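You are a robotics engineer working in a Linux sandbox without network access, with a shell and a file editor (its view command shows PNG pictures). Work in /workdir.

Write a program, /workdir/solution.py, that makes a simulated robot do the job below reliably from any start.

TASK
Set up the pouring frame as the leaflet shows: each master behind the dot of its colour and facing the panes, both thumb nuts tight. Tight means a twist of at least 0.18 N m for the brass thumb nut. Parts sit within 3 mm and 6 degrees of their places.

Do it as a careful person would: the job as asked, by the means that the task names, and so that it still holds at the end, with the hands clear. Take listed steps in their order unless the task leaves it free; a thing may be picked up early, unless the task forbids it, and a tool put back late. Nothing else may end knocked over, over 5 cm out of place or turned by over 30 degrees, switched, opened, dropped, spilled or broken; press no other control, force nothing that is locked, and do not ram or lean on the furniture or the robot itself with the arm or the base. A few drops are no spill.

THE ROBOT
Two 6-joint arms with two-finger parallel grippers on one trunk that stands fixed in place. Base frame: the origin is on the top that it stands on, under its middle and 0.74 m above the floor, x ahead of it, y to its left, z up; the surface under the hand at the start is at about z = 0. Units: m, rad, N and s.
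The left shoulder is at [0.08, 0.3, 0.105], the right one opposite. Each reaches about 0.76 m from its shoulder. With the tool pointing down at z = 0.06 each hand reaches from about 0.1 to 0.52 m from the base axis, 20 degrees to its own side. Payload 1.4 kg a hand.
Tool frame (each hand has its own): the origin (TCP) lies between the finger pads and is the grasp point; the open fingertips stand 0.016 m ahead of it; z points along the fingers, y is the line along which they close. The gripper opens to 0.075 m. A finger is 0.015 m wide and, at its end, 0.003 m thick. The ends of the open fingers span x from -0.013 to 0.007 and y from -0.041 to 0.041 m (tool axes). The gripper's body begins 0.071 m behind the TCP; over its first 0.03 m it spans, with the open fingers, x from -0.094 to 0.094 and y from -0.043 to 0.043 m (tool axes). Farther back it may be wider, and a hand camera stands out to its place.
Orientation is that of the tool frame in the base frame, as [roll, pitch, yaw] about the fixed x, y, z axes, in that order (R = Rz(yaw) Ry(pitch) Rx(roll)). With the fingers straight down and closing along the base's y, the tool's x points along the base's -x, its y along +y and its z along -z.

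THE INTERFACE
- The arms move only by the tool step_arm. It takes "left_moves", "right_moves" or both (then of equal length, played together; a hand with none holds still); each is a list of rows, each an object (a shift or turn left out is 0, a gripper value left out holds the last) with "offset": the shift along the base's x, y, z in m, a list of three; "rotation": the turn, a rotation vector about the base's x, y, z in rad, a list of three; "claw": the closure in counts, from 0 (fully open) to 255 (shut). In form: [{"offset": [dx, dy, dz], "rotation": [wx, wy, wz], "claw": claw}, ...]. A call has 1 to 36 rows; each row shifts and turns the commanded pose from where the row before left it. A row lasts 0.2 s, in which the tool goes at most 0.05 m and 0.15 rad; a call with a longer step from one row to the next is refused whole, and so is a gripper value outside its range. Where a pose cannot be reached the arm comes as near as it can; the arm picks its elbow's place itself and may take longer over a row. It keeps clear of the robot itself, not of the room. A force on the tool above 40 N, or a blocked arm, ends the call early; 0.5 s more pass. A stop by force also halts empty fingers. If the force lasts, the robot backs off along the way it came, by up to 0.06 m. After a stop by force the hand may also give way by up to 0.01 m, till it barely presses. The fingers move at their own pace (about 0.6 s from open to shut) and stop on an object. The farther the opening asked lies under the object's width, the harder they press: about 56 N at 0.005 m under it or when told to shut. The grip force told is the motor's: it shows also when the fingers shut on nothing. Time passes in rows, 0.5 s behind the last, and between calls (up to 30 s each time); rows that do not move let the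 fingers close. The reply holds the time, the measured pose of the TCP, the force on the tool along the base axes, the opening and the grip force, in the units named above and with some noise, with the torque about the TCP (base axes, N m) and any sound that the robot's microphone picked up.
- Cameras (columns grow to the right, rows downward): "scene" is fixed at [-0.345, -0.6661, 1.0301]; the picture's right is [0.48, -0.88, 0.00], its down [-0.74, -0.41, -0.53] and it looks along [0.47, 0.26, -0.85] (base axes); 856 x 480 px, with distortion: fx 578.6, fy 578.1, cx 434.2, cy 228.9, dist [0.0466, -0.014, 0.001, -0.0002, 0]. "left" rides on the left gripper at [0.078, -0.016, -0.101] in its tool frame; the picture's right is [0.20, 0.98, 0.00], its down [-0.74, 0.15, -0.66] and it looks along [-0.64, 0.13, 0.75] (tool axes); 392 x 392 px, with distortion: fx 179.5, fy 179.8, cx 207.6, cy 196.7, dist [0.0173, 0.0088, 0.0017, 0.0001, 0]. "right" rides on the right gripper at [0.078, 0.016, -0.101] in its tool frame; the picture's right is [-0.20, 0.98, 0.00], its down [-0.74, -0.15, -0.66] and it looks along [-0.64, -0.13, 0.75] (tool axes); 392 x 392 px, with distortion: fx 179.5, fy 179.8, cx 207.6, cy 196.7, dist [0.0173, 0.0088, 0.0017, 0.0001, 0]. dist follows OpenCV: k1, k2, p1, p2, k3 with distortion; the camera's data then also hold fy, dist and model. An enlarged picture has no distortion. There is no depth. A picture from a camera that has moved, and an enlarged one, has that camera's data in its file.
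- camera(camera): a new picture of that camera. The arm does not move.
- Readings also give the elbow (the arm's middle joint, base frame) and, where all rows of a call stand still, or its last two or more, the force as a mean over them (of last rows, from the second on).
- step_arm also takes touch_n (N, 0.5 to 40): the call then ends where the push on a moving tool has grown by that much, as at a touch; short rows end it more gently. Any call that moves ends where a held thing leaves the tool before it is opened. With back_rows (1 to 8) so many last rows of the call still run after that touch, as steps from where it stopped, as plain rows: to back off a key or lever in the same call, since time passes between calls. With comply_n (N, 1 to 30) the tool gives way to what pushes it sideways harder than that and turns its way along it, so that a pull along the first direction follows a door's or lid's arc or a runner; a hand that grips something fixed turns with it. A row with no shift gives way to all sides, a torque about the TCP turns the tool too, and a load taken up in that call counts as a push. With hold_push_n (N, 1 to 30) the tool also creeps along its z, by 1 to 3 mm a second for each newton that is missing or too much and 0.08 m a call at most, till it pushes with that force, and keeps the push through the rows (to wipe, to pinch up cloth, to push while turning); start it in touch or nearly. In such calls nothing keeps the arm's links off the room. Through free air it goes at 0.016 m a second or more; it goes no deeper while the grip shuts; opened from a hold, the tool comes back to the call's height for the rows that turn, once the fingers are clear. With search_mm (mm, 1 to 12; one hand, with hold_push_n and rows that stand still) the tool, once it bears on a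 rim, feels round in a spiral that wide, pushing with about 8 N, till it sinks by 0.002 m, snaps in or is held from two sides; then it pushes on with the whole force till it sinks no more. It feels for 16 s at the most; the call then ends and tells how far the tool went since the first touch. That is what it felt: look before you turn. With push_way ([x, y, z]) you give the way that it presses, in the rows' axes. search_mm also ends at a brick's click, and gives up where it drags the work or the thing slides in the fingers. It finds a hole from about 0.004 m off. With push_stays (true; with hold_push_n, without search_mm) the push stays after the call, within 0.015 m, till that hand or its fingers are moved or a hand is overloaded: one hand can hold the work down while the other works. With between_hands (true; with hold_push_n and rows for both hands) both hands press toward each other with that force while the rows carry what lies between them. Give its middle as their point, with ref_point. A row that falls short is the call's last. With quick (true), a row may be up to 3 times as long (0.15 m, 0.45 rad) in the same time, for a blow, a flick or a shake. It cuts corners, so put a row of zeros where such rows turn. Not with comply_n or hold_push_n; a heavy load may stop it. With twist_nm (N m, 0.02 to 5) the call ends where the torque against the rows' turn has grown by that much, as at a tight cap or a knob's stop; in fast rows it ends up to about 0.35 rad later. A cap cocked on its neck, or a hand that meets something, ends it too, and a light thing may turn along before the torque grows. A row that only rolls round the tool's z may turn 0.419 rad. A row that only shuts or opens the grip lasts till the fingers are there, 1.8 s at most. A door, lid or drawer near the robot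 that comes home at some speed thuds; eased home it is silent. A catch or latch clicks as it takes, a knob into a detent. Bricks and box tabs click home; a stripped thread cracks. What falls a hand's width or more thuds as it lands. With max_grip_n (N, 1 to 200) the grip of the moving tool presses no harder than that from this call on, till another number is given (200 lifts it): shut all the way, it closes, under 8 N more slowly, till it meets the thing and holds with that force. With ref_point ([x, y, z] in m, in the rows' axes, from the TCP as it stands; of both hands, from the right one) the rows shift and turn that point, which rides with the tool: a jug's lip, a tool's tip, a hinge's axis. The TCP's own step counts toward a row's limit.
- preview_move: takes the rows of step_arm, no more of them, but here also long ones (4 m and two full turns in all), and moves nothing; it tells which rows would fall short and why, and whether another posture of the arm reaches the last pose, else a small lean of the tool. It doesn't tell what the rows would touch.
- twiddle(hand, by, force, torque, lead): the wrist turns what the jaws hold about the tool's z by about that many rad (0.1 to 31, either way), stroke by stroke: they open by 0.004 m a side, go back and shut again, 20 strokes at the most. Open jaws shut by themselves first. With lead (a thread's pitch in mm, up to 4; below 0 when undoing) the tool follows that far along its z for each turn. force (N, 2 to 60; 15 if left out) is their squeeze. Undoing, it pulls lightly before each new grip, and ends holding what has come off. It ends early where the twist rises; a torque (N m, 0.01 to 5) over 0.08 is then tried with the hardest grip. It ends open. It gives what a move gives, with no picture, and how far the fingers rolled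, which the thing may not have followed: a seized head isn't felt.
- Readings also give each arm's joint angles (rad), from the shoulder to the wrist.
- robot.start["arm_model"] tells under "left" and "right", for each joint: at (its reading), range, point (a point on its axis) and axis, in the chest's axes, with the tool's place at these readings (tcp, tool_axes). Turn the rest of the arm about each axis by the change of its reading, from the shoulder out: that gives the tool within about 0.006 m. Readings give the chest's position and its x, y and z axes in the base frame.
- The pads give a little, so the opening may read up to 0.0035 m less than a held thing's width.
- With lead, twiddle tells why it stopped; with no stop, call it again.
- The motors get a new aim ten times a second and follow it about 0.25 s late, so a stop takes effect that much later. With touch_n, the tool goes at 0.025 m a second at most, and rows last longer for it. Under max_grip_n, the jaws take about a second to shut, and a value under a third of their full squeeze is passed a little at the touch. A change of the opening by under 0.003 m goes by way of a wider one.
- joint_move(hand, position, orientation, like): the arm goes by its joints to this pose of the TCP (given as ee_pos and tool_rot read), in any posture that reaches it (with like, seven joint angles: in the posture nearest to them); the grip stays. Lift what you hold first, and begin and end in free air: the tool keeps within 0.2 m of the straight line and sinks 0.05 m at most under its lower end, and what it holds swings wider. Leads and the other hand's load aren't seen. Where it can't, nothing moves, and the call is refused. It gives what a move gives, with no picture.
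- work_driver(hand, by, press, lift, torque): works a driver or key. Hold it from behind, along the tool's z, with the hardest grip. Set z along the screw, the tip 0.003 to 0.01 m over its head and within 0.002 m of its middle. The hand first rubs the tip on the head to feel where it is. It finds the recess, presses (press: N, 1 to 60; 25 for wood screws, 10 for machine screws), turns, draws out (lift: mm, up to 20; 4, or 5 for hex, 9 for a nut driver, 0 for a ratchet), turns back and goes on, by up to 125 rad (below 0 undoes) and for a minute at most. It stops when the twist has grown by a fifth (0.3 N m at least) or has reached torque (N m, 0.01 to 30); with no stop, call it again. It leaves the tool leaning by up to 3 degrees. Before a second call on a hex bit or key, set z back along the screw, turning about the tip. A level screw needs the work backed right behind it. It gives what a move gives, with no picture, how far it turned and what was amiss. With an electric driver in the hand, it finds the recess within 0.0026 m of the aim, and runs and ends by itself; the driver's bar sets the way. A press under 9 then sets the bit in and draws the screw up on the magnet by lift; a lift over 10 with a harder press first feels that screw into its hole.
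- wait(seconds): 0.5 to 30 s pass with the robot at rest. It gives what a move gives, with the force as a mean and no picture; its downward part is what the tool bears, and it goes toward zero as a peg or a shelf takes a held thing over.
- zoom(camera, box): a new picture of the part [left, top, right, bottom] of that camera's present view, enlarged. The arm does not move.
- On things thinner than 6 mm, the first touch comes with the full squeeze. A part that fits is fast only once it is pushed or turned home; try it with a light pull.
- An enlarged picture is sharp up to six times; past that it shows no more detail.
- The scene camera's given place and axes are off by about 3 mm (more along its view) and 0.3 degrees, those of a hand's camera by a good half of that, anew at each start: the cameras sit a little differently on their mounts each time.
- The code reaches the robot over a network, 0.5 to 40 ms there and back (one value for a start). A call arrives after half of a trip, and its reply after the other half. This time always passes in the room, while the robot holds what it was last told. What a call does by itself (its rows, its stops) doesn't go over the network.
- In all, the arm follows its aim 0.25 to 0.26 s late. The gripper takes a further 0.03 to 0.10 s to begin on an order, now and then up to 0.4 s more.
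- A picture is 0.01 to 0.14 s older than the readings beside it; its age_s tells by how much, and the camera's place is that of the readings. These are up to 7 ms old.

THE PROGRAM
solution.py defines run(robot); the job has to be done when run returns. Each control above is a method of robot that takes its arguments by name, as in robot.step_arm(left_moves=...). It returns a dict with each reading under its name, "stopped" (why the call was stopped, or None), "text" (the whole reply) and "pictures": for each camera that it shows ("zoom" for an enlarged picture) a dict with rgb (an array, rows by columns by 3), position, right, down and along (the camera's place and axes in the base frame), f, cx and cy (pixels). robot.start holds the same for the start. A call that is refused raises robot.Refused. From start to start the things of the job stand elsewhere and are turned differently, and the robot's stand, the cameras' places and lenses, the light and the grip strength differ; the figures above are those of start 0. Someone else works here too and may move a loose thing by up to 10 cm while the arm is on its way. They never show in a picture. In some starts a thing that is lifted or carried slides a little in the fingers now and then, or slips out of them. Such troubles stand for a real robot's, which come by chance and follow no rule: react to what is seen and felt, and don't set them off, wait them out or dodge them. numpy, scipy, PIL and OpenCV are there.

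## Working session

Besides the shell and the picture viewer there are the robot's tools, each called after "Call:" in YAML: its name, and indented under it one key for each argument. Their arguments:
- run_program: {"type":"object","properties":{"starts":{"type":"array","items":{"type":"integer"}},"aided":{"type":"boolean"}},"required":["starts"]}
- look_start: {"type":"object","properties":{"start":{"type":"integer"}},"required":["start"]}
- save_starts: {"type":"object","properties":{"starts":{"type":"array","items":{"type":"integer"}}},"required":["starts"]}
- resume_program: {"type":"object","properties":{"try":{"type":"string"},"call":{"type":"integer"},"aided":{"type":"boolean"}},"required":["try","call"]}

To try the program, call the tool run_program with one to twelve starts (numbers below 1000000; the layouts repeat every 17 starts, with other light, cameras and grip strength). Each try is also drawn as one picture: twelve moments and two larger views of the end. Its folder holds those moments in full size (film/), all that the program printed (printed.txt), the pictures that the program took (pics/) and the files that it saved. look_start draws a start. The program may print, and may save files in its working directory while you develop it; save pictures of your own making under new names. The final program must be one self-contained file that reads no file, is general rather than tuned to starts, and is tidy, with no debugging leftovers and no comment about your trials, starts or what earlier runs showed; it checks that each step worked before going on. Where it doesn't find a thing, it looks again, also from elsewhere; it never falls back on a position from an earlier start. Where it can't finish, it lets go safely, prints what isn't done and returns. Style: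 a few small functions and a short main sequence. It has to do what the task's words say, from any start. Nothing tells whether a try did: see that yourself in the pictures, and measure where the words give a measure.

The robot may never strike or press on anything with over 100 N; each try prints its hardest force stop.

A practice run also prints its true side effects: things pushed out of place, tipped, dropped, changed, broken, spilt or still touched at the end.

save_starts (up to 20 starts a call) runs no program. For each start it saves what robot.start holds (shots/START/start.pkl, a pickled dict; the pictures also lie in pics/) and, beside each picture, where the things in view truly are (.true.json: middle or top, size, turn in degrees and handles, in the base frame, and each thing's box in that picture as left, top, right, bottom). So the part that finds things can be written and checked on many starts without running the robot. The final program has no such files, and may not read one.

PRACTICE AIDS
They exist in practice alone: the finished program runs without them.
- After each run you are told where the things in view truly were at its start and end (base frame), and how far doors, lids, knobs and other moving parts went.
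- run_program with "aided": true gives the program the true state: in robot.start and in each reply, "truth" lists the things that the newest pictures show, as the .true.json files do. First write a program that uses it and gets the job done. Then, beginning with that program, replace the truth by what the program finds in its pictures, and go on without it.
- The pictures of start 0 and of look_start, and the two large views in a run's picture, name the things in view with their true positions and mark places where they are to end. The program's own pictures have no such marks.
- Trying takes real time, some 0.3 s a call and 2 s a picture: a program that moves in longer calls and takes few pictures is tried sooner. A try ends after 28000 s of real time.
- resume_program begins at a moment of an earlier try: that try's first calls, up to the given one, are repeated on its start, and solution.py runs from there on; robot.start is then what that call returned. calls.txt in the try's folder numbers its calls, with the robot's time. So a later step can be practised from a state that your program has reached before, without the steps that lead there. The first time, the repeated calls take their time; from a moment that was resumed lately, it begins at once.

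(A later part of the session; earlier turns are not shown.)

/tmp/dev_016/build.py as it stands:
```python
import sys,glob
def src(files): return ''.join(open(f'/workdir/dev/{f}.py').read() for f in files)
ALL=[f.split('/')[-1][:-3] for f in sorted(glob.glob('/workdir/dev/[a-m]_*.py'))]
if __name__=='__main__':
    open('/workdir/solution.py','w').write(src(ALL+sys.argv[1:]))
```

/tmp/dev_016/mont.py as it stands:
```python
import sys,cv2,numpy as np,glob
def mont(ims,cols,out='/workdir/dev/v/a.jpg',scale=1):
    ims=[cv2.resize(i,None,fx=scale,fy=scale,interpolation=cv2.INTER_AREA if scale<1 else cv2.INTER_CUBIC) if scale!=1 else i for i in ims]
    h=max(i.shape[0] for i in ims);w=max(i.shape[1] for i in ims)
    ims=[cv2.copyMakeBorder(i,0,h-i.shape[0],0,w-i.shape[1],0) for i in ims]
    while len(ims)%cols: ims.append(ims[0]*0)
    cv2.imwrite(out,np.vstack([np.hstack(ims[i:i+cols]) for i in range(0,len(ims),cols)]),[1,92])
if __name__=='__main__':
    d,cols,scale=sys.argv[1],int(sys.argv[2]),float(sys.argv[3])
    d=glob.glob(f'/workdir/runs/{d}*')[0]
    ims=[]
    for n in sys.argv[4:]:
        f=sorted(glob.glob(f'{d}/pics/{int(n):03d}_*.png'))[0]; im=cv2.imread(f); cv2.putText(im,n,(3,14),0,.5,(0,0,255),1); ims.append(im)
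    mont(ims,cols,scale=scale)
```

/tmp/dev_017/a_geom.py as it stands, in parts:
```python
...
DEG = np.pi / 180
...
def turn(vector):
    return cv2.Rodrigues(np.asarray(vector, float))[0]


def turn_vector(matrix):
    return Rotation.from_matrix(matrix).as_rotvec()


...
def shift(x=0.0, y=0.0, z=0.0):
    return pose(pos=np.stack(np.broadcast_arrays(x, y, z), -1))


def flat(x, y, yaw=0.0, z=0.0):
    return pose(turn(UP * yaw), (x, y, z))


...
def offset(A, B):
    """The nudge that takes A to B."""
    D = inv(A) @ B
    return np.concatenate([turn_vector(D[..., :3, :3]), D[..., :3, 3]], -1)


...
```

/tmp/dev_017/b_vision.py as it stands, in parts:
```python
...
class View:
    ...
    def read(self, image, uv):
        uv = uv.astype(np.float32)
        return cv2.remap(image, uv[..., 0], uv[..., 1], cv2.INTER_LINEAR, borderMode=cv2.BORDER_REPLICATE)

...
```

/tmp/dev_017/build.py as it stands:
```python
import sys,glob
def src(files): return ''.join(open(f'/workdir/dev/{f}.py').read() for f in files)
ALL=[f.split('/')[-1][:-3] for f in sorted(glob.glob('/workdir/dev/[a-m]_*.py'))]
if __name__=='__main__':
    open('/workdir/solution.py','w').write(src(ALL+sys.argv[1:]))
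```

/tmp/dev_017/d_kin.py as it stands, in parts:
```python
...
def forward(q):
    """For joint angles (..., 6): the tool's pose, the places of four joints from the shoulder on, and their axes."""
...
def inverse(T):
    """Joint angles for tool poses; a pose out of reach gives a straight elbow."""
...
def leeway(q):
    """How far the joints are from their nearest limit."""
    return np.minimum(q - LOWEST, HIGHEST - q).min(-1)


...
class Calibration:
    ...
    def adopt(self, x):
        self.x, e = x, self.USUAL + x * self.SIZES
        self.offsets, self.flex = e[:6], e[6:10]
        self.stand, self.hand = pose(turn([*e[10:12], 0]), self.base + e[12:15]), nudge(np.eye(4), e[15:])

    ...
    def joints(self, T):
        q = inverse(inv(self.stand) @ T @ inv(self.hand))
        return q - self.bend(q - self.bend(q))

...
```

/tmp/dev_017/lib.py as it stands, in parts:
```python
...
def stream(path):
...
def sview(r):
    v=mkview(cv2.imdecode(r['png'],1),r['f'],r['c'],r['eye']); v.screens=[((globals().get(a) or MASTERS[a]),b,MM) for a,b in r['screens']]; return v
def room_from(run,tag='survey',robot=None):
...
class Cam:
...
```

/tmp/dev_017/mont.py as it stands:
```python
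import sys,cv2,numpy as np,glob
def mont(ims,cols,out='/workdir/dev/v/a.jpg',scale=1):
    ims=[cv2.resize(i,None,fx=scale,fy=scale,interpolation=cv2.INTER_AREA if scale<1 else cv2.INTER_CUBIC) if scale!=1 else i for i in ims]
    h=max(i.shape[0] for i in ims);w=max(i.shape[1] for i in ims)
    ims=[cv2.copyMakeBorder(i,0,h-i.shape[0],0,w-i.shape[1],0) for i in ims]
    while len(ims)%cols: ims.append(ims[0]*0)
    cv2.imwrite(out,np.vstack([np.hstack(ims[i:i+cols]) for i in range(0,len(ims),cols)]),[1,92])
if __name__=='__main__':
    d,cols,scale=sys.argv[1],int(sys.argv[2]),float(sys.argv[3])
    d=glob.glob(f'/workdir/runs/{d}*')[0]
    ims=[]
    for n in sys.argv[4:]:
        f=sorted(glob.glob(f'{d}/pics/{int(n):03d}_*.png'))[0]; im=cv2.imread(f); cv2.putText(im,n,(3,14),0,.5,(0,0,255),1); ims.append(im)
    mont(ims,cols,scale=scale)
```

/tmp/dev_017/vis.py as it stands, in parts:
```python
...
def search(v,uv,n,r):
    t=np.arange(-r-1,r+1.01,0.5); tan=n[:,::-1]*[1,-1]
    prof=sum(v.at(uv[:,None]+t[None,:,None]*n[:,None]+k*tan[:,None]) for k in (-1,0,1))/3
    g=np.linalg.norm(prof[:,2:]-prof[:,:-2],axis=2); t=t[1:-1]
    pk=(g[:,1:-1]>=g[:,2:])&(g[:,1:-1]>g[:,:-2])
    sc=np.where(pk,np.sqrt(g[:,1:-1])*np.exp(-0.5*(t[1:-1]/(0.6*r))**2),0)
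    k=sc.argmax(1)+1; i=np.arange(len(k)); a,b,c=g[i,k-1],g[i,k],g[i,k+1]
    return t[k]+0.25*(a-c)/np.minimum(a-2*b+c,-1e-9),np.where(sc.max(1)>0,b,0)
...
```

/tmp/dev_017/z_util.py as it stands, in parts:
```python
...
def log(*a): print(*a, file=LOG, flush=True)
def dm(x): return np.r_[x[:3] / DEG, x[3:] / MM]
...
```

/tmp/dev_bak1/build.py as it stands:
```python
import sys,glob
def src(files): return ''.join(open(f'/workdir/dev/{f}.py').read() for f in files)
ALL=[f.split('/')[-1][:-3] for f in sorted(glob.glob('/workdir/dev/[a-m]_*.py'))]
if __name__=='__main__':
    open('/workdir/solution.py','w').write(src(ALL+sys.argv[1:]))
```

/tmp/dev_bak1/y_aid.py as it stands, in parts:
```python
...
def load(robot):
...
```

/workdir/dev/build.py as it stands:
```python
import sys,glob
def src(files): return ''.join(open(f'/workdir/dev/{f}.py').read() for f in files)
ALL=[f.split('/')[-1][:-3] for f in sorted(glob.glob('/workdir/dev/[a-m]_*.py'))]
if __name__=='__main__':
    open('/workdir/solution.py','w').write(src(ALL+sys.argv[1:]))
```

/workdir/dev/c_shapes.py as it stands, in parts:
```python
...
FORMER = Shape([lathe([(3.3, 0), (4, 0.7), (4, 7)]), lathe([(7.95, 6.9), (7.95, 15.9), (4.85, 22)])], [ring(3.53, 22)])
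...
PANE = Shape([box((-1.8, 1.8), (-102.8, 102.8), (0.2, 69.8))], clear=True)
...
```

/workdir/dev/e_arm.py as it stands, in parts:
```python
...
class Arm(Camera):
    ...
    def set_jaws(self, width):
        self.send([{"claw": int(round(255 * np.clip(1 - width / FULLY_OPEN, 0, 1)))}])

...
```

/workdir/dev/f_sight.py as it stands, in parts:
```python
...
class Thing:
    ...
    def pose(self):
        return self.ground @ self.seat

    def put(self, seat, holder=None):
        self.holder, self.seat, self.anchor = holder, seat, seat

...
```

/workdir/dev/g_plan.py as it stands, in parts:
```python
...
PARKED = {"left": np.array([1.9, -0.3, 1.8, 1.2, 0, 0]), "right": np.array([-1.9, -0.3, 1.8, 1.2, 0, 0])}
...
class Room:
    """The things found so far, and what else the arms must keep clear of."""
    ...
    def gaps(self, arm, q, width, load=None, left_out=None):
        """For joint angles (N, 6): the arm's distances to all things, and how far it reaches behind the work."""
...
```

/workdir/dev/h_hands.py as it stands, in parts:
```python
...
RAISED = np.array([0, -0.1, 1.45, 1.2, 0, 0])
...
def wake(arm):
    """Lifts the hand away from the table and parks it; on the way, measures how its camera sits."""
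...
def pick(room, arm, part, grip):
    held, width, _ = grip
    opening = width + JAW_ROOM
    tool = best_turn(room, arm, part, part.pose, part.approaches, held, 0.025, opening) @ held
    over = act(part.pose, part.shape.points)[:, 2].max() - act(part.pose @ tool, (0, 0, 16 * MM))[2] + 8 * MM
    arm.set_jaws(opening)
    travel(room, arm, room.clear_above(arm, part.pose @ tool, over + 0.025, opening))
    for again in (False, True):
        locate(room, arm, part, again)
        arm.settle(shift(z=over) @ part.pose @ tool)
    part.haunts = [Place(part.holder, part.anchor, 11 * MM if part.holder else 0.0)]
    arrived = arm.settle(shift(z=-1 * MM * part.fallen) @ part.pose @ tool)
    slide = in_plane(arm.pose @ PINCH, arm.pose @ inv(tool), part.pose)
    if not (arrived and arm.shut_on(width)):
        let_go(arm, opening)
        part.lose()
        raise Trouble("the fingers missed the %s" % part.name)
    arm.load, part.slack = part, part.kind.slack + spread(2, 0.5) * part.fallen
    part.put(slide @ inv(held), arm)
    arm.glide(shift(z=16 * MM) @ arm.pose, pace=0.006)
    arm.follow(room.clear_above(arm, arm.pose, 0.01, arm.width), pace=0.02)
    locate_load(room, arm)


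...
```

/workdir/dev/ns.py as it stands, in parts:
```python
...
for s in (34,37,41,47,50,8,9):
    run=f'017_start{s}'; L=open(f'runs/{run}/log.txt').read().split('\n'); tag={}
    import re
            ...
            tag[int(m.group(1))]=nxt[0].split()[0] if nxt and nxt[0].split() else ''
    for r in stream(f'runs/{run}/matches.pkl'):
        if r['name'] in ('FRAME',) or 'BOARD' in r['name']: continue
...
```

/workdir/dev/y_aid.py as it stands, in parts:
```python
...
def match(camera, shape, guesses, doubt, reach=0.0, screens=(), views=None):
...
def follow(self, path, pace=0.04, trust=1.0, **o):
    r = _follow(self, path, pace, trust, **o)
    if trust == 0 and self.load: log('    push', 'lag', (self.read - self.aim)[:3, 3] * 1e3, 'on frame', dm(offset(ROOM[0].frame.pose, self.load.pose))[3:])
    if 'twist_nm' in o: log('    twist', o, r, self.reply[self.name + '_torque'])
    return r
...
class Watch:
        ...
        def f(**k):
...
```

View /workdir/dev/v/a.jpg

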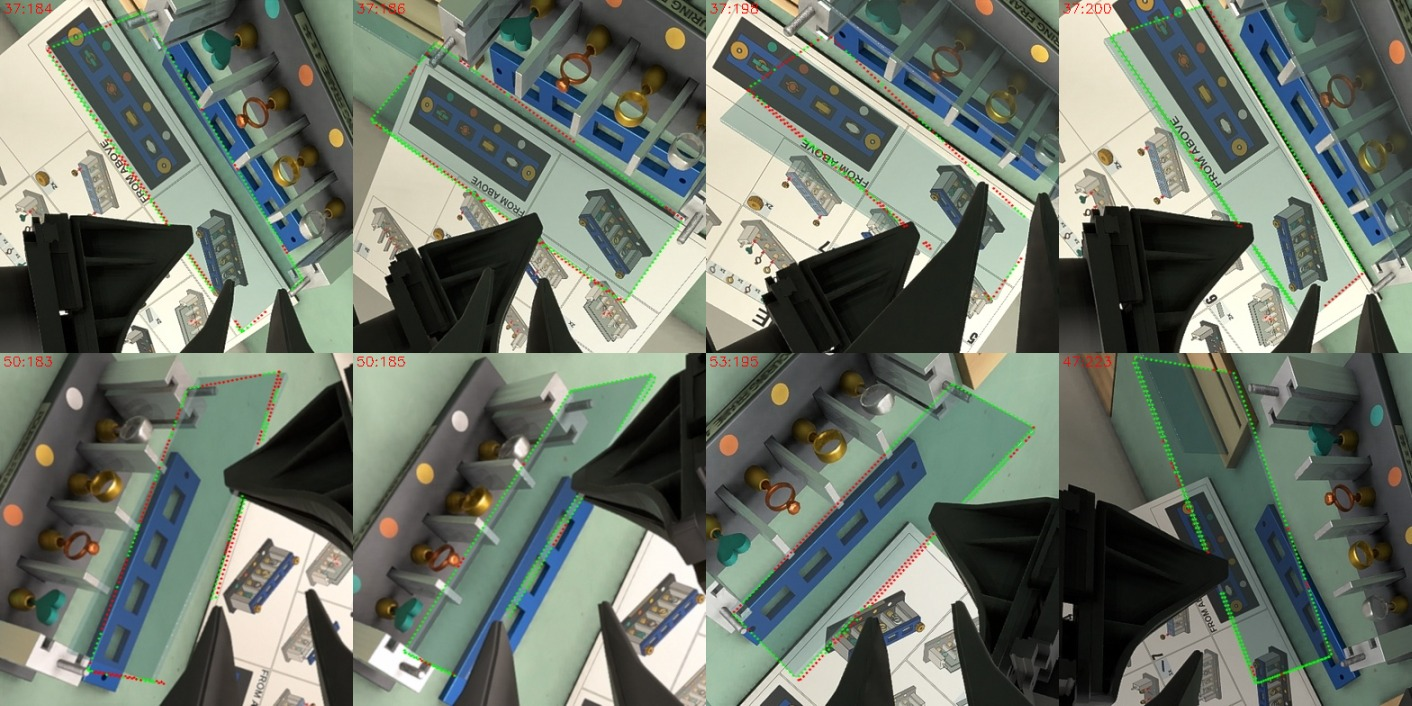

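```bash
cd /workdir/dev; cat > t4.py <<'E'
from lib import *
import time
for s in (37,47,50,53):
    for r in stream(f'runs/019_start{s}/matches.pkl'):
        if r['name']=='PANE' and len(r['guess'])==13:
            G=r['guess']; f=lambda T,m:'%.2f[%4.1f %4.1f %4.1f]'%(m,*dm(offset(G[0]@shift(*PANE.middle),T@shift(*PANE.middle)))[[0,4,5]])
            v=sview(r); scr=[(a,r['eye']@b) for a,b,_ in v.screens]; t=time.time()
            A=[match(Cam(r),PANE,[g],r['doubt'],0,scr,[v]) for g in G]; t1=time.time()-t
            B=[match(Cam(r),PANE,[g],r['doubt'],.008,scr,[v]) for g in G]; t2=time.time()-t-t1
            a=sorted(A,key=lambda x:-x[2]); b=sorted(B,key=lambda x:-x[2])
            print(s,r['n'],'was',f(r['T'],r['met']),'plain',f(A[0][0],A[0][2]),'best',f(a[0][0],a[0][2]),'slid',f(b[0][0],b[0][2]),'%.1f %.1f'%(t1,t2))
E
python3 t4.py
```

```text
37 184 was 0.66[-0.2 -0.7 -0.5] plain 0.65[ 0.2 -0.9  0.0] best 0.76[-0.1 -2.3  0.9] slid 0.79[-0.1 -2.3  0.9] 1.6 6.4
37 186 was 0.73[ 0.1 -1.5 -0.5] plain 0.70[ 0.0 -1.5 -0.4] best 0.75[-0.5 -1.6  0.3] slid 0.79[-1.0 -1.8 -5.3] 1.8 5.8
37 198 was 0.36[ 7.3 -0.0 -12.7] plain 0.66[-1.3 -1.7 -0.4] best 0.86[-0.6 -2.3 -0.2] slid 0.81[-1.4 -2.6  0.4] 1.2 5.1
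37 200 was 0.71[-1.1 -4.0 -6.8] plain 0.70[-0.1 -2.8 -1.1] best 0.70[-0.1 -2.8 -1.1] slid 0.71[-1.1 -4.0 -6.8] 1.3 5.0
47 223 was 0.92[-0.4 -3.0  1.2] plain 0.60[ 0.1 -0.7  0.3] best 0.78[ 0.0 -2.9  0.4] slid 0.94[-0.3 -3.0  1.2] 1.6 5.4
47 235 was 0.96[-0.2 -1.2  0.5] plain 0.96[-0.2 -1.2  0.5] best 0.97[-0.2 -1.2  0.5] slid 0.97[-0.2 -1.2  0.5] 1.3 5.1
50 183 was 0.32[ 7.1  2.2  8.4] plain 0.97[-0.8  0.3  0.4] best 0.97[-0.8  0.3  0.4] slid 0.98[-0.8  0.3  0.4] 1.3 5.0
50 185 was 0.90[-0.8  0.4  0.6] plain 0.89[-0.8  0.4  0.6] best 0.89[-0.8  0.4  0.6] slid 0.90[-0.8  0.4  0.6] 1.4 6.5
50 197 was 0.94[-1.0 -0.5 -1.4] plain 0.92[-1.0 -0.5 -1.4] best 0.93[-1.0 -0.5 -1.4] slid 0.94[-1.0 -0.5 -1.4] 1.4 5.0
53 195 was 0.71[ 0.5  1.2  1.6] plain 0.97[-0.1  1.0  1.0] best 0.97[-0.1  1.0  1.0] slid 0.79[-0.9  0.8  0.5] 1.3 5.2
53 202 was 0.93[-5.0 -3.1 -1.1] plain 0.40[-1.7 -1.8  1.5] best 0.93[-5.0 -3.1 -1.1] slid 0.93[-5.0 -3.1 -1.1] 1.5 6.0
53 214 was 0.99[-0.6  0.5  0.2] plain 0.99[-0.6  0.5  0.2] best 0.99[-0.6  0.5  0.2] slid 0.99[-0.6  0.5  0.2] 2.2 5.9
```

```bash
cd /workdir/dev; cat > t1.py <<'E'
from lib import *
import re
for run in ('017_start48','017_start50','019_start34','019_start48'):
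    L=open(f'runs/{run}/log.txt').read().split('\n'); R={r['n']:r for r in stream(f'runs/{run}/matches.pkl') if r['name']=='FORMER'}
    room=room_from(run,'end'); seen=set()
    for t in room.things: t.put(None)
    for i,l in enumerate(L):
        if 'fingers missed' in l:
            m=[x for x in L[:i] if re.match(r'\s+#\d+ \w+ FORMER',x)][-1]; n=int(m.split()[0][1:]); side=int('right' in m); arm=room.arms[side]
            miss=float([x for x in L[:i] if 'settle False' in x][-1].split('dz')[1].split()[-1])
            T=R[n]['eye']@inv(arm.mount); T[2,3]=.0138+.0105+miss*1e-3
            q=arm.truth.joints(T)[None]
            names=['table','p0','p1','p2','baseL','baseR','o1','o2','o3','own']
            g=room.gaps(arm,q,.03)[0][0]; x=arm.truth.x.copy(); arm.truth.adopt(-arm.truth.USUAL/arm.truth.SIZES); g0=room.gaps(arm,q,.03)[0][0]; arm.truth.adopt(x)
            print(run,n,arm.name,'miss',miss,q[0],[(names[k],round(g[k]*1e3),round(g0[k]*1e3)) for k in g0[1:].argsort()[:3]+1])
E
python3 t1.py
```

```text
017_start48 91 left miss 7.8 [-1.37  0.86  1.01  1.32  0.27 -1.41] [('o1', -2, -3), ('p2', 20, 18), ('p1', 22, 20)]
017_start48 94 left miss 7.2 [-1.37  0.87  1.    1.33  0.27 -1.39] [('o1', -3, -3), ('p1', 21, 19), ('p2', 21, 19)]
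017_start48 97 left miss 8.8 [-1.37  0.86  1.    1.33  0.27 -1.4 ] [('o1', -3, -3), ('p2', 20, 19), ('p1', 21, 19)]
017_start48 100 left miss 6.0 [-1.37  0.87  1.01  1.32  0.26 -1.4 ] [('o1', -3, -3), ('p2', 22, 18), ('p1', 21, 20)]
017_start48 103 left miss 6.1 [-1.37  0.87  1.    1.33  0.27 -1.4 ] [('o1', -3, -2), ('p2', 22, 18), ('p1', 21, 20)]
017_start48 106 left miss 8.8 [-1.37  0.86  1.01  1.33  0.27 -1.4 ] [('o1', -2, -3), ('p2', 19, 19), ('p1', 21, 19)]
017_start50 103 right miss 27.1 [ 0.42 -0.21  2.43  1.34  0.04 -0.82] [('own', 9, 1), ('baseR', 11, 2), ('p2', 40, 40)]
019_start34 94 right miss 4.2 [-1.85 -0.38  2.52  1.03  0.04  1.06] [('baseR', 30, 30), ('own', 38, 36), ('p2', 40, 40)]
019_start48 84 right miss 8.9 [ 1.01 -0.32  2.53  1.04 -0.26  1.  ] [('p2', 19, 14), ('p1', 21, 16), ('own', 31, 34)]
019_start48 96 right miss 9.5 [ 1.   -0.32  2.53  1.05 -0.27  1.  ] [('p2', 19, 14), ('p1', 21, 16), ('own', 29, 33)]
019_start48 99 right miss 12.0 [ 1.38 -0.5   2.53  1.16 -0.43 -1.77] [('p1', 7, 3), ('own', 19, 23), ('p2', 37, 31)]
019_start48 120 right miss 6.0 [ 0.92 -0.2   2.52  1.04 -0.35  0.88] [('p1', 21, 16), ('p2', 27, 27), ('baseR', 29, 34)]
```

```bash
cd /workdir/dev; cat > t2.py <<'E'
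from lib import *
import re
o=pickle.load(open('runs/018_start0/body.pkl','rb')); ok=[]
for name,path,text in o:
    m=re.search(r'fall short: row (\d+)',text); k=int(m.group(1))-1 if m else len(path)
    if m: print(name,path[k-1][1:5],path[k][1:5])
    ok+=list(path[:k])
ok=np.array(ok); print(ok[ok[:,2].argsort()[-8:]])
E
python3 t2.py
```

```text
left [-0.65  2.62  0.95  0.27] [-0.63  2.69  0.86  0.27]
left [-0.54  2.49  0.98  0.15] [-0.52  2.56  0.89  0.15]
left [-0.58  2.64  0.39 -0.08] [-0.54  2.71  0.29 -0.08]
left [-0.53  2.65  0.48 -0.24] [-0.49  2.71  0.38 -0.24]
left [-0.34  2.38  0.88  0.02] [-0.31  2.45  0.79  0.02]
left [-0.74  2.6   1.02  0.48] [-0.73  2.67  0.94  0.48]
left [-0.31  2.37  0.99  0.03] [-0.28  2.43  0.9   0.03]
left [-0.73  2.72  0.68 -0.42] [-0.7   2.79  0.58 -0.42]
left [-0.32  2.45  0.83  0.07] [-0.29  2.51  0.73  0.07]
left [-0.8   2.65  1.06  0.68] [-0.79  2.73  0.97  0.68]
right [-0.76  2.64  1.01  0.66] [-0.75  2.72  0.92  0.66]
right [-0.82  2.46  0.95 -0.52] [-0.83  2.54  0.88 -0.52]
right [ 0.03  2.28  0.71 -0.67] [ 0.07  2.33  0.62 -0.67]
right [-0.55  2.63  0.96  0.37] [-0.52  2.7   0.86  0.37]
right [-0.62  2.62  0.94 -0.45] [-0.6   2.69  0.84 -0.45]
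right [-0.35  2.31  1.07 -0.02] [-0.33  2.38  0.98 -0.02]
[[-0.05 -0.38  2.8   0.52 -0.66  1.89]
 [ 0.   -0.49  2.81  0.79 -0.45  1.66]
 [-1.37 -0.26  2.82  0.4  -0.65  1.86]
 [ 0.   -0.61  2.83  0.66 -0.67  1.97]
 [-0.23 -0.58  2.85  0.68 -0.43  2.  ]
 [-0.05 -0.29  2.85  0.38 -0.66  1.89]
 [ 0.   -0.54  2.9   0.53 -0.67  1.97]
 [ 0.   -0.44  2.95  0.37 -0.67  1.97]]
```

```bash
cd /workdir; cat > dev/x_body.py <<'E'

def run(robot):
    room=Room(robot); rng=np.random.default_rng(1); out=[]
    for arm in room.arms: wake(arm)
    for arm in room.arms[1:]:
        home=RAISED+np.array([-0.3,0,0,0,0,0])
        arm.follow(np.linspace(arm.q,home,40)[1:]); arm.set_jaws(.03); n=0
        while n<500:
            r,b=rng.uniform(.09,.18),rng.uniform(-1.9,1.7); a=rng.uniform(-35,35)*DEG
            T=flat(r*np.cos(b),r*np.sin(b),rng.uniform(-np.pi,np.pi),0)@pose(turn([0,np.pi+a,0]))
            hs=np.r_[.15,np.arange(.12,0,-.01)]
            q=inverse(shift(z=hs)@T)
            if leeway(q).min()<.05: continue
            g=room.gaps(arm,q,.03)[0][:,1:].min(1)
            if not(g[0]>.005 and -.005<g.min()): continue
            path=np.vstack([np.linspace(arm.q,q[0],9)[1:],q[1:]])
            P=[arm.read,*forward(path)[0]]
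            rows=[{"offset": (B - A)[:3, 3].tolist(), "rotation": turn_vector(B[:3, :3] @ A[:3, :3].T).tolist()} for A,B in zip(P,P[1:])]
            try: r=robot.preview_move(**{arm.name+'_moves':rows})
            except robot.Refused as e: print(e); continue
            out.append((arm.name,path,r['text'])); n+=1
        arm.follow(np.linspace(arm.q,PARKED[arm.name],40)[1:])
    pickle.dump(out,open('body.pkl','wb'))
E
python3 dev/build.py z_util x_body
```

```text
(no output)
```

Call:
run_program:
  starts: [34]
  aided: true

```text
start 34: the program ran to its end; ended at 67 s after 513 calls; force stops 0; side effects: none; picture: runs/020_start34/film.png
truly, at the start (base frame, m): pouring frame middle [0.26, -0.265, 0.056], turned -87.0 degrees; brass sprue former middle [0.051, -0.441, 0.011], turned -60.0 degrees; silver signet master middle [0.263, -0.589, 0.026], turned -86.0 degrees; brass sprue former middle [0.106, -0.666, 0.011], turned 41.0 degrees; gold band master middle [0.257, -0.501, 0.025], turned -86.0 degrees; brass sprue former middle [0.422, -0.74, 0.011], turned -14.0 degrees; copper stone master middle [0.267, -0.633, 0.029], turned -86.0 degrees; brass sprue former middle [0.048, -0.511, 0.011], turned -15.0 degrees; teal heart master middle [0.26, -0.545, 0.025], turned -86.0 degrees; aluminium divider middle [0.273, -0.068, 0.044], turned 6.0 degrees; aluminium divider middle [0.328, -0.062, 0.044], turned 6.0 degrees; aluminium divider middle [0.382, -0.056, 0.044], turned 6.0 degrees; clear pane middle [0.355, -0.584, 0.04], turned -90.0 degrees; clear pane middle [0.397, -0.585, 0.04], turned -90.0 degrees; blue top plate middle [0.378, -0.325, 0.005], turned -98.0 degrees; brass thumb nut middle [0.216, -0.706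, 0.008], turned -89.0 degrees
truly, at the end (base frame, m): pouring frame middle [0.26, -0.265, 0.056], turned -87.0 degrees; brass sprue former middle [0.051, -0.441, 0.011], turned -60.0 degrees; silver signet master middle [0.263, -0.589, 0.026], turned -86.0 degrees; brass sprue former middle [0.106, -0.666, 0.011], turned 41.0 degrees; gold band master middle [0.257, -0.501, 0.025], turned -86.0 degrees; brass sprue former middle [0.422, -0.74, 0.011], turned -14.0 degrees; copper stone master middle [0.267, -0.633, 0.029], turned -86.0 degrees; brass sprue former middle [0.048, -0.511, 0.011], turned -15.0 degrees; teal heart master middle [0.26, -0.545, 0.025], turned -86.0 degrees; aluminium divider middle [0.382, -0.056, 0.044], turned 6.0 degrees; clear pane middle [0.355, -0.584, 0.04], turned -90.0 degrees; clear pane middle [0.397, -0.585, 0.04], turned -90.0 degrees; blue top plate middle [0.378, -0.325, 0.005], turned -98.0 degrees; brass thumb nut middle [0.216, -0.706, 0.008], turned -89.0 degrees; brass thumb nut middle [0.265, -0.721, 0.008], turned -31.0 degrees; green signet pattern middle [0.212, 0.525, 0.026], turned 0.0 degrees
```

```bash
cd /workdir/dev; cat > t2.py <<'E'
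from lib import *
import re
o=pickle.load(open('runs/020_start34/body.pkl','rb'))
room=Room(type('R',(),dict(start=pickle.load(open('shots/0/start.pkl','rb')))))
for t in room.things: t.put(None)
for a in room.arms: a.truth.adopt(-a.truth.USUAL/a.truth.SIZES)
names=['table','p0','p1','p2','baseL','baseR','o1','o2','o3','own']; rows=[]; nb=0
for name,path,text in o:
    arm=room.arms[1]; g=room.gaps(arm,path,.03)[0]; m=re.search(r'fall short: row (\d+)',text)
    if m and 'body' in text:
        k=int(m.group(1))-1; nb+=1
        rows.append((g[k,1:].min(),'%d %s %s'%(k,path[k],[(names[j+1],round(g[k,j+1]*1e3)) for j in g[k,1:].argsort()[:2]])))
print(len(o),nb,np.percentile([r[0]*1e3 for r in rows],[10,30,50,70,90]))
for r in sorted(rows)[-14:]: print(r[1])
E
python3 t2.py
```

```text
500 55 [-3.06 -1.21  2.15  7.35 16.64]
16 [-1.52 -0.57  2.72  0.93 -0.46  1.7 ] [('own', 9), ('baseR', 13)]
19 [-1.8  -0.51  2.65  0.81 -0.34 -1.06] [('baseR', 10), ('own', 27)]
18 [-1.77 -0.41  2.56  0.93  0.08  0.91] [('baseR', 11), ('own', 31)]
18 [-1.44 -0.5   2.6   0.93  0.22  1.07] [('p2', 11), ('baseR', 12)]
18 [-1.76 -0.47  2.59  0.95 -0.15 -1.08] [('baseR', 12), ('own', 20)]
18 [ 1.53 -0.52  2.68  0.92  0.19 -1.88] [('p1', 12), ('own', 13)]
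19 [-1.43 -0.43  2.6   0.89 -0.2  -1.21] [('p2', 12), ('own', 30)]
19 [-2.04 -0.51  2.68  0.85 -0.58 -1.37] [('baseR', 17), ('own', 26)]
17 [-1.52 -0.51  2.67  0.95 -0.31  1.67] [('own', 17), ('p2', 20)]
18 [-1.64 -0.5   2.6   0.95 -0.24 -1.17] [('baseR', 17), ('own', 20)]
15 [-1.86 -0.48  2.66  0.98 -0.51  1.52] [('own', 18), ('baseR', 21)]
16 [-1.87 -0.47  2.62  1.   -0.34  1.53] [('baseR', 21), ('own', 22)]
15 [-1.59 -0.37  2.6   0.98 -0.49  1.44] [('p2', 26), ('own', 36)]
16 [-1.68 -0.31  2.61  0.95 -0.5   1.33] [('p2', 32), ('baseR', 38)]
```

```bash
cd /workdir && ls dev && wc -l dev/[a-k]_*.py && cat dev/a_geom.py dev/b_vision.py
```

```text
007_start6.pkl
007_start7.pkl
__pycache__
a_geom.py
b_vision.py
build.py
c1.py
c2.py
c3.py
c4.py
c_shapes.py
d1.py
d2.py
d3.py
d4.py
d5.py
d6.py
d7.py
d8.py
d_kin.py
e1.py
e_arm.py
ed.py
err1.py
err2.py
err3.py
f2.py
f3.py
f_sight.py
fake.py
fit.py
g.py
g2.py
g3.py
g_plan.py
geo.py
h_hands.py
i_find.py
k_main.py
kin.py
lags.py
lg.py
lib.py
lint.py
list.py
mm.py
mont.py
mv.py
ns.py
s1.py
s2.py
s3.py
s4.py
shp.py
sl.py
st.py
t1.py
t2.py
t3.py
t4.py
t_kin.py
t_plan.py
top.py
v
vis.py
w1.py
w2.py
w3.py
w4.py
x1.py
x2.py
x3.py
x4.py
x5.py
x_body.py
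y_aid.py
y_drop.py
z_util.py
  189 dev/a_geom.py
  129 dev/b_vision.py
  114 dev/c_shapes.py
   94 dev/d_kin.py
  129 dev/e_arm.py
  193 dev/f_sight.py
  160 dev/g_plan.py
  193 dev/h_hands.py
  305 dev/i_find.py
  159 dev/k_main.py
 1665 total
"""Sets up the pouring frame: formers, masters, dividers, panes, top plate and thumb nuts."""
import copy
import itertools

import cv2
import numpy as np
from numpy.linalg import inv, norm
from scipy.optimize import least_squares, linear_sum_assignment
from scipy.spatial import ConvexHull
from scipy.spatial.transform import Rotation

MM = 0.001
DEG = np.pi / 180
UP = np.array([0.0, 0.0, 1.0])


class Trouble(Exception):
    """A step did not work; the text says why."""


# ---------------------------------------------------------------- poses

def unit(v):
    return np.asarray(v, float) / norm(v)


def turn(vector):
    return cv2.Rodrigues(np.asarray(vector, float))[0]


def turn_vector(matrix):
    return Rotation.from_matrix(matrix).as_rotvec()


def pose(rot=np.eye(3), pos=(0, 0, 0)):
    T = np.tile(np.eye(4), np.broadcast_shapes(np.shape(rot)[:-2], np.shape(pos)[:-1]) + (1, 1))
    T[..., :3, :3], T[..., :3, 3] = rot, pos
    return T


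def shift(x=0.0, y=0.0, z=0.0):
    return pose(pos=np.stack(np.broadcast_arrays(x, y, z), -1))


def flat(x, y, yaw=0.0, z=0.0):
    return pose(turn(UP * yaw), (x, y, z))


def yaw_of(T):
    return np.arctan2(T[1, 0] - T[0, 1], T[0, 0] + T[1, 1])


def level(T, z=0.0):
    """The same place and heading, upright at that height."""
    return flat(T[0, 3], T[1, 3], yaw_of(T), z)


def tilt_of(T):
    return np.arccos(np.clip(T[2, 2], -1, 1))


def swung(T, centre, axis, degrees):
    """T turned by each of these angles about an axis through the centre."""
    return [pose(turn(np.asarray(axis) * a * DEG), centre) @ shift(*-np.asarray(centre)) @ T for a in degrees]


def act(T, points):
    return np.asarray(points) @ np.swapaxes(T[..., :3, :3], -1, -2) + (T[:, None, :3, 3] if T.ndim > 2 else T[:3, 3])


def nudge(T, x):
    """T turned by x[:3] and shifted by x[3:], in its own axes."""
    return T @ pose(turn(x[:3]), x[3:])


def offset(A, B):
    """The nudge that takes A to B."""
    D = inv(A) @ B
    return np.concatenate([turn_vector(D[..., :3, :3]), D[..., :3, 3]], -1)


def adjoint(T):
    """Maps a nudge of (A @ T) to the same nudge of A."""
    R = T[:3, :3]
    return np.block([[R, np.zeros((3, 3))], [np.cross(T[:3, 3], R.T).T, R]])


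def spread(degrees, millimetres):
    """Covariance of a nudge."""
    return np.diag(np.r_[np.ones(3) * degrees * DEG, np.ones(3) * millimetres * MM] ** 2)


# ---------------------------------------------------------------- shapes (built from mm)

def box(xs, ys, zs):
    return np.array(list(itertools.product(xs, ys, zs))) * MM


def outline(corners, z):
    return np.c_[np.array(corners, float), np.full(len(corners), z)] * MM


def ring(radius, z, x=0, y=0, n=24):
    a = np.arange(n) * 2 * np.pi / n
    return outline(np.c_[x + radius * np.cos(a), y + radius * np.sin(a)], z)


def rect(hx, hy, z, x=0, y=0):
    return outline([(x - hx, y - hy), (x + hx, y - hy), (x + hx, y + hy), (x - hx, y + hy)], z)


def lathe(profile, x=0, y=0, n=24):
    return np.vstack([ring(r, z, x, y, n) for r, z in profile])


def face(points, x):
    """Points (y, z) on an upright face."""
    return np.c_[np.broadcast_to(x, len(points)), points] * MM


def disc(radius, z):
    return ring(radius, 0, 0, z)[:, :2] / MM


def slab(points, x):
    return np.vstack([face(points, x), face(points, -x)])


class Block:
    """A convex solid."""

    def __init__(self, points):
        hull = ConvexHull(points)
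        eq = hull.equations
        self.points, self.planes = points, np.unique(eq.round(7), axis=0)
        self.edges = np.array([np.r_[points[np.delete(face, k)].ravel(), eq[i], eq[j]]
                               for i, face in enumerate(hull.simplices) for k, j in enumerate(hull.neighbors[i])
                               if j > i and eq[i, :3] @ eq[j, :3] < 0.99999])

    def seen_edges(self, eye):
        """Its outline and the sharp edges that face the eye."""
        E = self.edges
        a, b = E[:, 6:9] @ eye + E[:, 9] > 0, E[:, 10:13] @ eye + E[:, 13] > 0
        return E[(a != b) | (a & b & ((E[:, 6:9] * E[:, 10:13]).sum(1) < 0.5)), :6]

    def hides(self, points, eye, grow):
        a = points @ self.planes[:, :3].T + self.planes[:, 3] - grow
        b = self.planes[:, :3] @ eye + self.planes[:, 3] - grow
        t = a / np.where(np.abs(a - b) < 1e-12, 1e-12, a - b)
        return np.where(a > 0, np.where(b > 0, 2, t), 0).max(1) < np.where((b > 0) & (a <= 0), t, 1).min(1)

    def skin(self, step):
        """Points about step apart all over its surface."""
        cloud = []
        for a, b, c in self.points[ConvexHull(self.points).simplices]:
            n = int(max(norm(b - a), norm(c - a)) / step * 1.5) + 1
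            u, v = np.mgrid[:n + 1, :n + 1].reshape(2, -1, 1) / n
            cloud.append((a + u * (b - a) + v * (c - a))[(u + v)[:, 0] <= 1.0001])
        cloud = np.vstack([self.points] + cloud)
        return cloud[np.unique(np.round(cloud / step), axis=0, return_index=True)[1]]


class Shape:
    """What a thing looks like: outlined solids (clear ones hide nothing), closed loops, open lines, and covers that only hide."""

    def __init__(self, solids=(), loops=(), lines=(), covers=(), clear=False):
        self.solids, covers = [Block(s) for s in solids], [Block(c) for c in covers]
        self.blocks, self.hiders = (self.solids, covers) if clear else (self.solids + covers,) * 2
        self.lines = np.vstack([np.zeros((0, 6))] + [np.c_[p, np.roll(p, -1, 0)] for p in loops]
                               + [np.c_[p[:-1], p[1:]] for p in lines])
        self.points = np.vstack([self.lines[:, :3]] + [b.points for b in self.blocks])
        self.length = np.ptp(self.points, axis=0).max()
        self.skin = np.vstack([b.skin(max(4 * MM, self.length / 16)) for b in self.blocks] or [self.points])
        self.middle = self.skin.mean(0)
        self.boxes = [box(*zip(b.points.min(0) / MM, b.points.max(0) / MM)) for b in self.blocks]

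    def joined(self, parts):
        """One shape of this and of the parts that stand in it."""
        whole = copy.copy(self)
        for part in parts:
            blocks = [Block(act(part.anchor, solid.points)) for solid in part.shape.solids]
            whole.solids, whole.hiders = whole.solids + blocks, whole.hiders + blocks * bool(part.shape.hiders)
            whole.points = np.vstack([whole.points, act(part.anchor, part.shape.points)])
        return whole

    def resting(self, x, y, floor, tilt):
        """Its pose when it lies on the floor, so much tilted, with its middle over x, y."""
        T = pose(turn([0, tilt * DEG, 0])) @ shift(*-self.middle)
        return shift(x, y, floor - act(T, self.points)[:, 2].min()) @ T


# ---------------------------------------------------------------- pictures

class View:
    """An undistorted picture. Poses named C are in its camera's axes."""

    def __init__(self, picture):
        self.rgb, self.f = picture["rgb"], picture["f"]
        self.centre = np.array([picture["cx"], picture["cy"]])
        u, _, v = np.linalg.svd(np.column_stack([picture["right"], picture["down"], picture["along"]]))
        self.T = pose(u @ v, picture["position"])
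        self.tone = cv2.GaussianBlur(np.sqrt(self.rgb.astype(np.float32) / 255 + 0.02), (0, 0), 0.8)
        self.screens = []

    def pixels(self, points):
        return self.centre + self.f * points[..., :2] / np.maximum(points[..., 2:], 1e-3)

    def rays(self, uv):
        return np.concatenate([(uv - self.centre) / self.f, np.ones_like(uv[..., :1])], -1)

    def inside(self, uv):
        return ((uv > 3) & (uv < np.array(self.rgb.shape[1::-1]) - 4)).all(-1)

    def read(self, image, uv):
        uv = uv.astype(np.float32)
        return cv2.remap(image, uv[..., 0], uv[..., 1], cv2.INTER_LINEAR, borderMode=cv2.BORDER_REPLICATE)

    def samples(self, shape, C, step=5):
        """Points along the visible edges of a shape: (points, their pixels, the edges' normals there)."""
        eye = inv(C)[:3, 3]
        E = np.vstack([shape.lines] + [s.seen_edges(eye) for s in shape.solids])
        a, b = act(C, E[:, :3]), act(C, E[:, 3:])
        length = np.minimum(norm(self.pixels(a) - self.pixels(b), axis=1), 2000)
        ends = np.r_[0, np.cumsum(length)]
        t = np.arange(step / 2, ends[-1], step)
        k = np.searchsorted(ends, t, "right") - 1
        along = E[k, 3:] - E[k, :3]
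        points = E[k, :3] + ((t - ends[k]) / length[k])[:, None] * along
        keep = self.inside(self.pixels(act(C, points))) & (act(C, points)[:, 2] > 0.02)
        points, along = points[keep], along[keep]
        for other, D, grow in [(shape, C, -0.4 * MM)] + self.screens:
            for block in other.hiders:
                keep = ~block.hides(act(inv(D) @ C, points), inv(D)[:3, 3], grow)
                points, along = points[keep], along[keep]
        uv = self.pixels(act(C, points))
        d = self.pixels(act(C, points + 1e-3 * along)) - uv
        return points, uv, d[:, ::-1] * [1, -1] / (norm(d, axis=1)[:, None] + 1e-12)

    def nearest_edges(self, uv, normals, reach):
        """How far along each normal the likeliest edge lies, and how strong it is."""
        t = np.arange(-reach - 1, reach + 1.01, 0.5)
        line = uv[:, None] + t[None, :, None] * normals[:, None]
        beside = (normals[:, ::-1] * [1, -1])[:, None]
        profile = sum(self.read(self.tone, line + k * beside) for k in (-1, 0, 1)) / 3
        slope, t = norm(profile[:, 2:] - profile[:, :-2], axis=2), t[2:-2]
        before, here, after = slope[:, :-2], slope[:, 1:-1], slope[:, 2:]
        merit = np.where((here >= after) & (here > before), np.sqrt(here) * np.exp(-0.5 * (t / (0.6 * reach)) ** 2), 0)
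        k = np.arange(len(uv)), merit.argmax(1)
        bend = np.minimum(before[k] - 2 * here[k] + after[k], -1e-9)
        found = merit[k] > 0
        return np.where(found, t[k[1]] + 0.25 * (before[k] - after[k]) / bend, 0), here[k] * found


def pixel_rates(view, C, points, directions):
    """How fast each point's pixel moves in its direction as C is nudged."""
    Q = act(C, points)
    g = np.c_[directions, -(directions * Q[:, :2]).sum(1) / Q[:, 2]] * (view.f / Q[:, 2:]) @ C[:3, :3]
    return np.c_[np.cross(points, g), g]


def slide_into_place(view, shape, starts, reach, doubt):
    """Slides each start pose over the picture by up to reach (m); gives the best start and its likeliest slid pose."""
    reach = reach * view.f / norm(act(starts[0], shape.middle))
    k = max(1.0, reach / 25)
    small = cv2.resize(view.tone, None, fx=1 / k, fy=1 / k, interpolation=cv2.INTER_AREA)
    gx, gy, r = cv2.Sobel(small, -1, 1, 0) / 8, cv2.Sobel(small, -1, 0, 1) / 8, int(reach / k) + 1
    maps = []
    for a in np.arange(8) * np.pi / 8:
        across = norm(gx * np.cos(a) + gy * np.sin(a), axis=2)
        lengthwise = norm(gy * np.cos(a) - gx * np.sin(a), axis=2)
        maps.append(np.pad(cv2.GaussianBlur(np.tanh((across - lengthwise) / 0.02).astype(np.float32), (0, 0), 1), r + 2))
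    start, best, most = starts[0], starts[0], -1.0
    for C in starts:
        points, uv, normals = view.samples(shape, C, 3 * k)
        if len(points) < 8:
            continue
        score = np.zeros((2 * r + 1, 2 * r + 1), np.float32)
        sectors = np.round(np.arctan2(normals[:, 1], normals[:, 0]) * 8 / np.pi).astype(int) % 8
        for (x, y), sector in zip(((uv + 0.5) / k).astype(int) + 2, sectors):
            score += maps[sector][y:y + 2 * r + 1, x:x + 2 * r + 1]
        if score.max() / np.sqrt(len(uv)) > most:
            most = score.max() / np.sqrt(len(uv))
            y, x = np.unravel_index(score.argmax(), score.shape)
            start, best, middle = C, C, points.mean(0)
            goal = view.pixels(act(C, middle)) + k * np.array([x - r, y - r])
            for _ in range(3):
                J = pixel_rates(view, best, np.array([middle, middle]), np.eye(2))
                best = nudge(best, doubt @ J.T @ np.linalg.solve(J @ doubt @ J.T, goal - view.pixels(act(best, middle))))
    return start, best


def fit_edges(views, shape, C, expected, doubt, reaches=(8, 6, 4, 3, 2.5, 2)):
    """Refines C on the edges, given an expected pose and its covariance: (C, information, share of edges met).

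    In that share, the edges across a long thing count as much as those along it."""
    prior = inv(doubt)
    for reach in reaches:
        matches = []
        for view in views:
            points, uv, normals = view.samples(shape, C)
            if len(points):
                along, strength = view.nearest_edges(uv, normals, reach)
                matches.append((view, points, uv + along[:, None] * normals, normals, np.clip(strength / 0.03, 0, 1)))
        if sum(len(m[1]) for m in matches) < 12:
            return C, np.zeros((6, 6)), 0.0
        for _ in range(3):
            info, pull, met = np.zeros((6, 6)), -prior @ offset(expected, C), []
            for view, points, found, normals, trust in matches:
                miss = ((found - view.pixels(act(C, points))) * normals).sum(1)
                J = pixel_rates(view, C, points, normals)
                weight = 0.5 * trust * (trust > 0.25) / (1 + (miss / (0.25 * reach)) ** 2)
                info += J.T @ (J * weight[:, None])
                pull += J.T @ (weight * miss)
                met.append((trust > 0.25) & (np.abs(miss) < 1.0))
            C = nudge(C, np.linalg.solve(info + prior, pull))
    normals = np.vstack([m[3] for m in matches])
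    shares = (normals @ np.linalg.eigh(normals.T @ normals)[1]) ** 2 + 0.02
    return C, info, (np.concatenate(met) @ shares / shares.sum(0)).mean()
```

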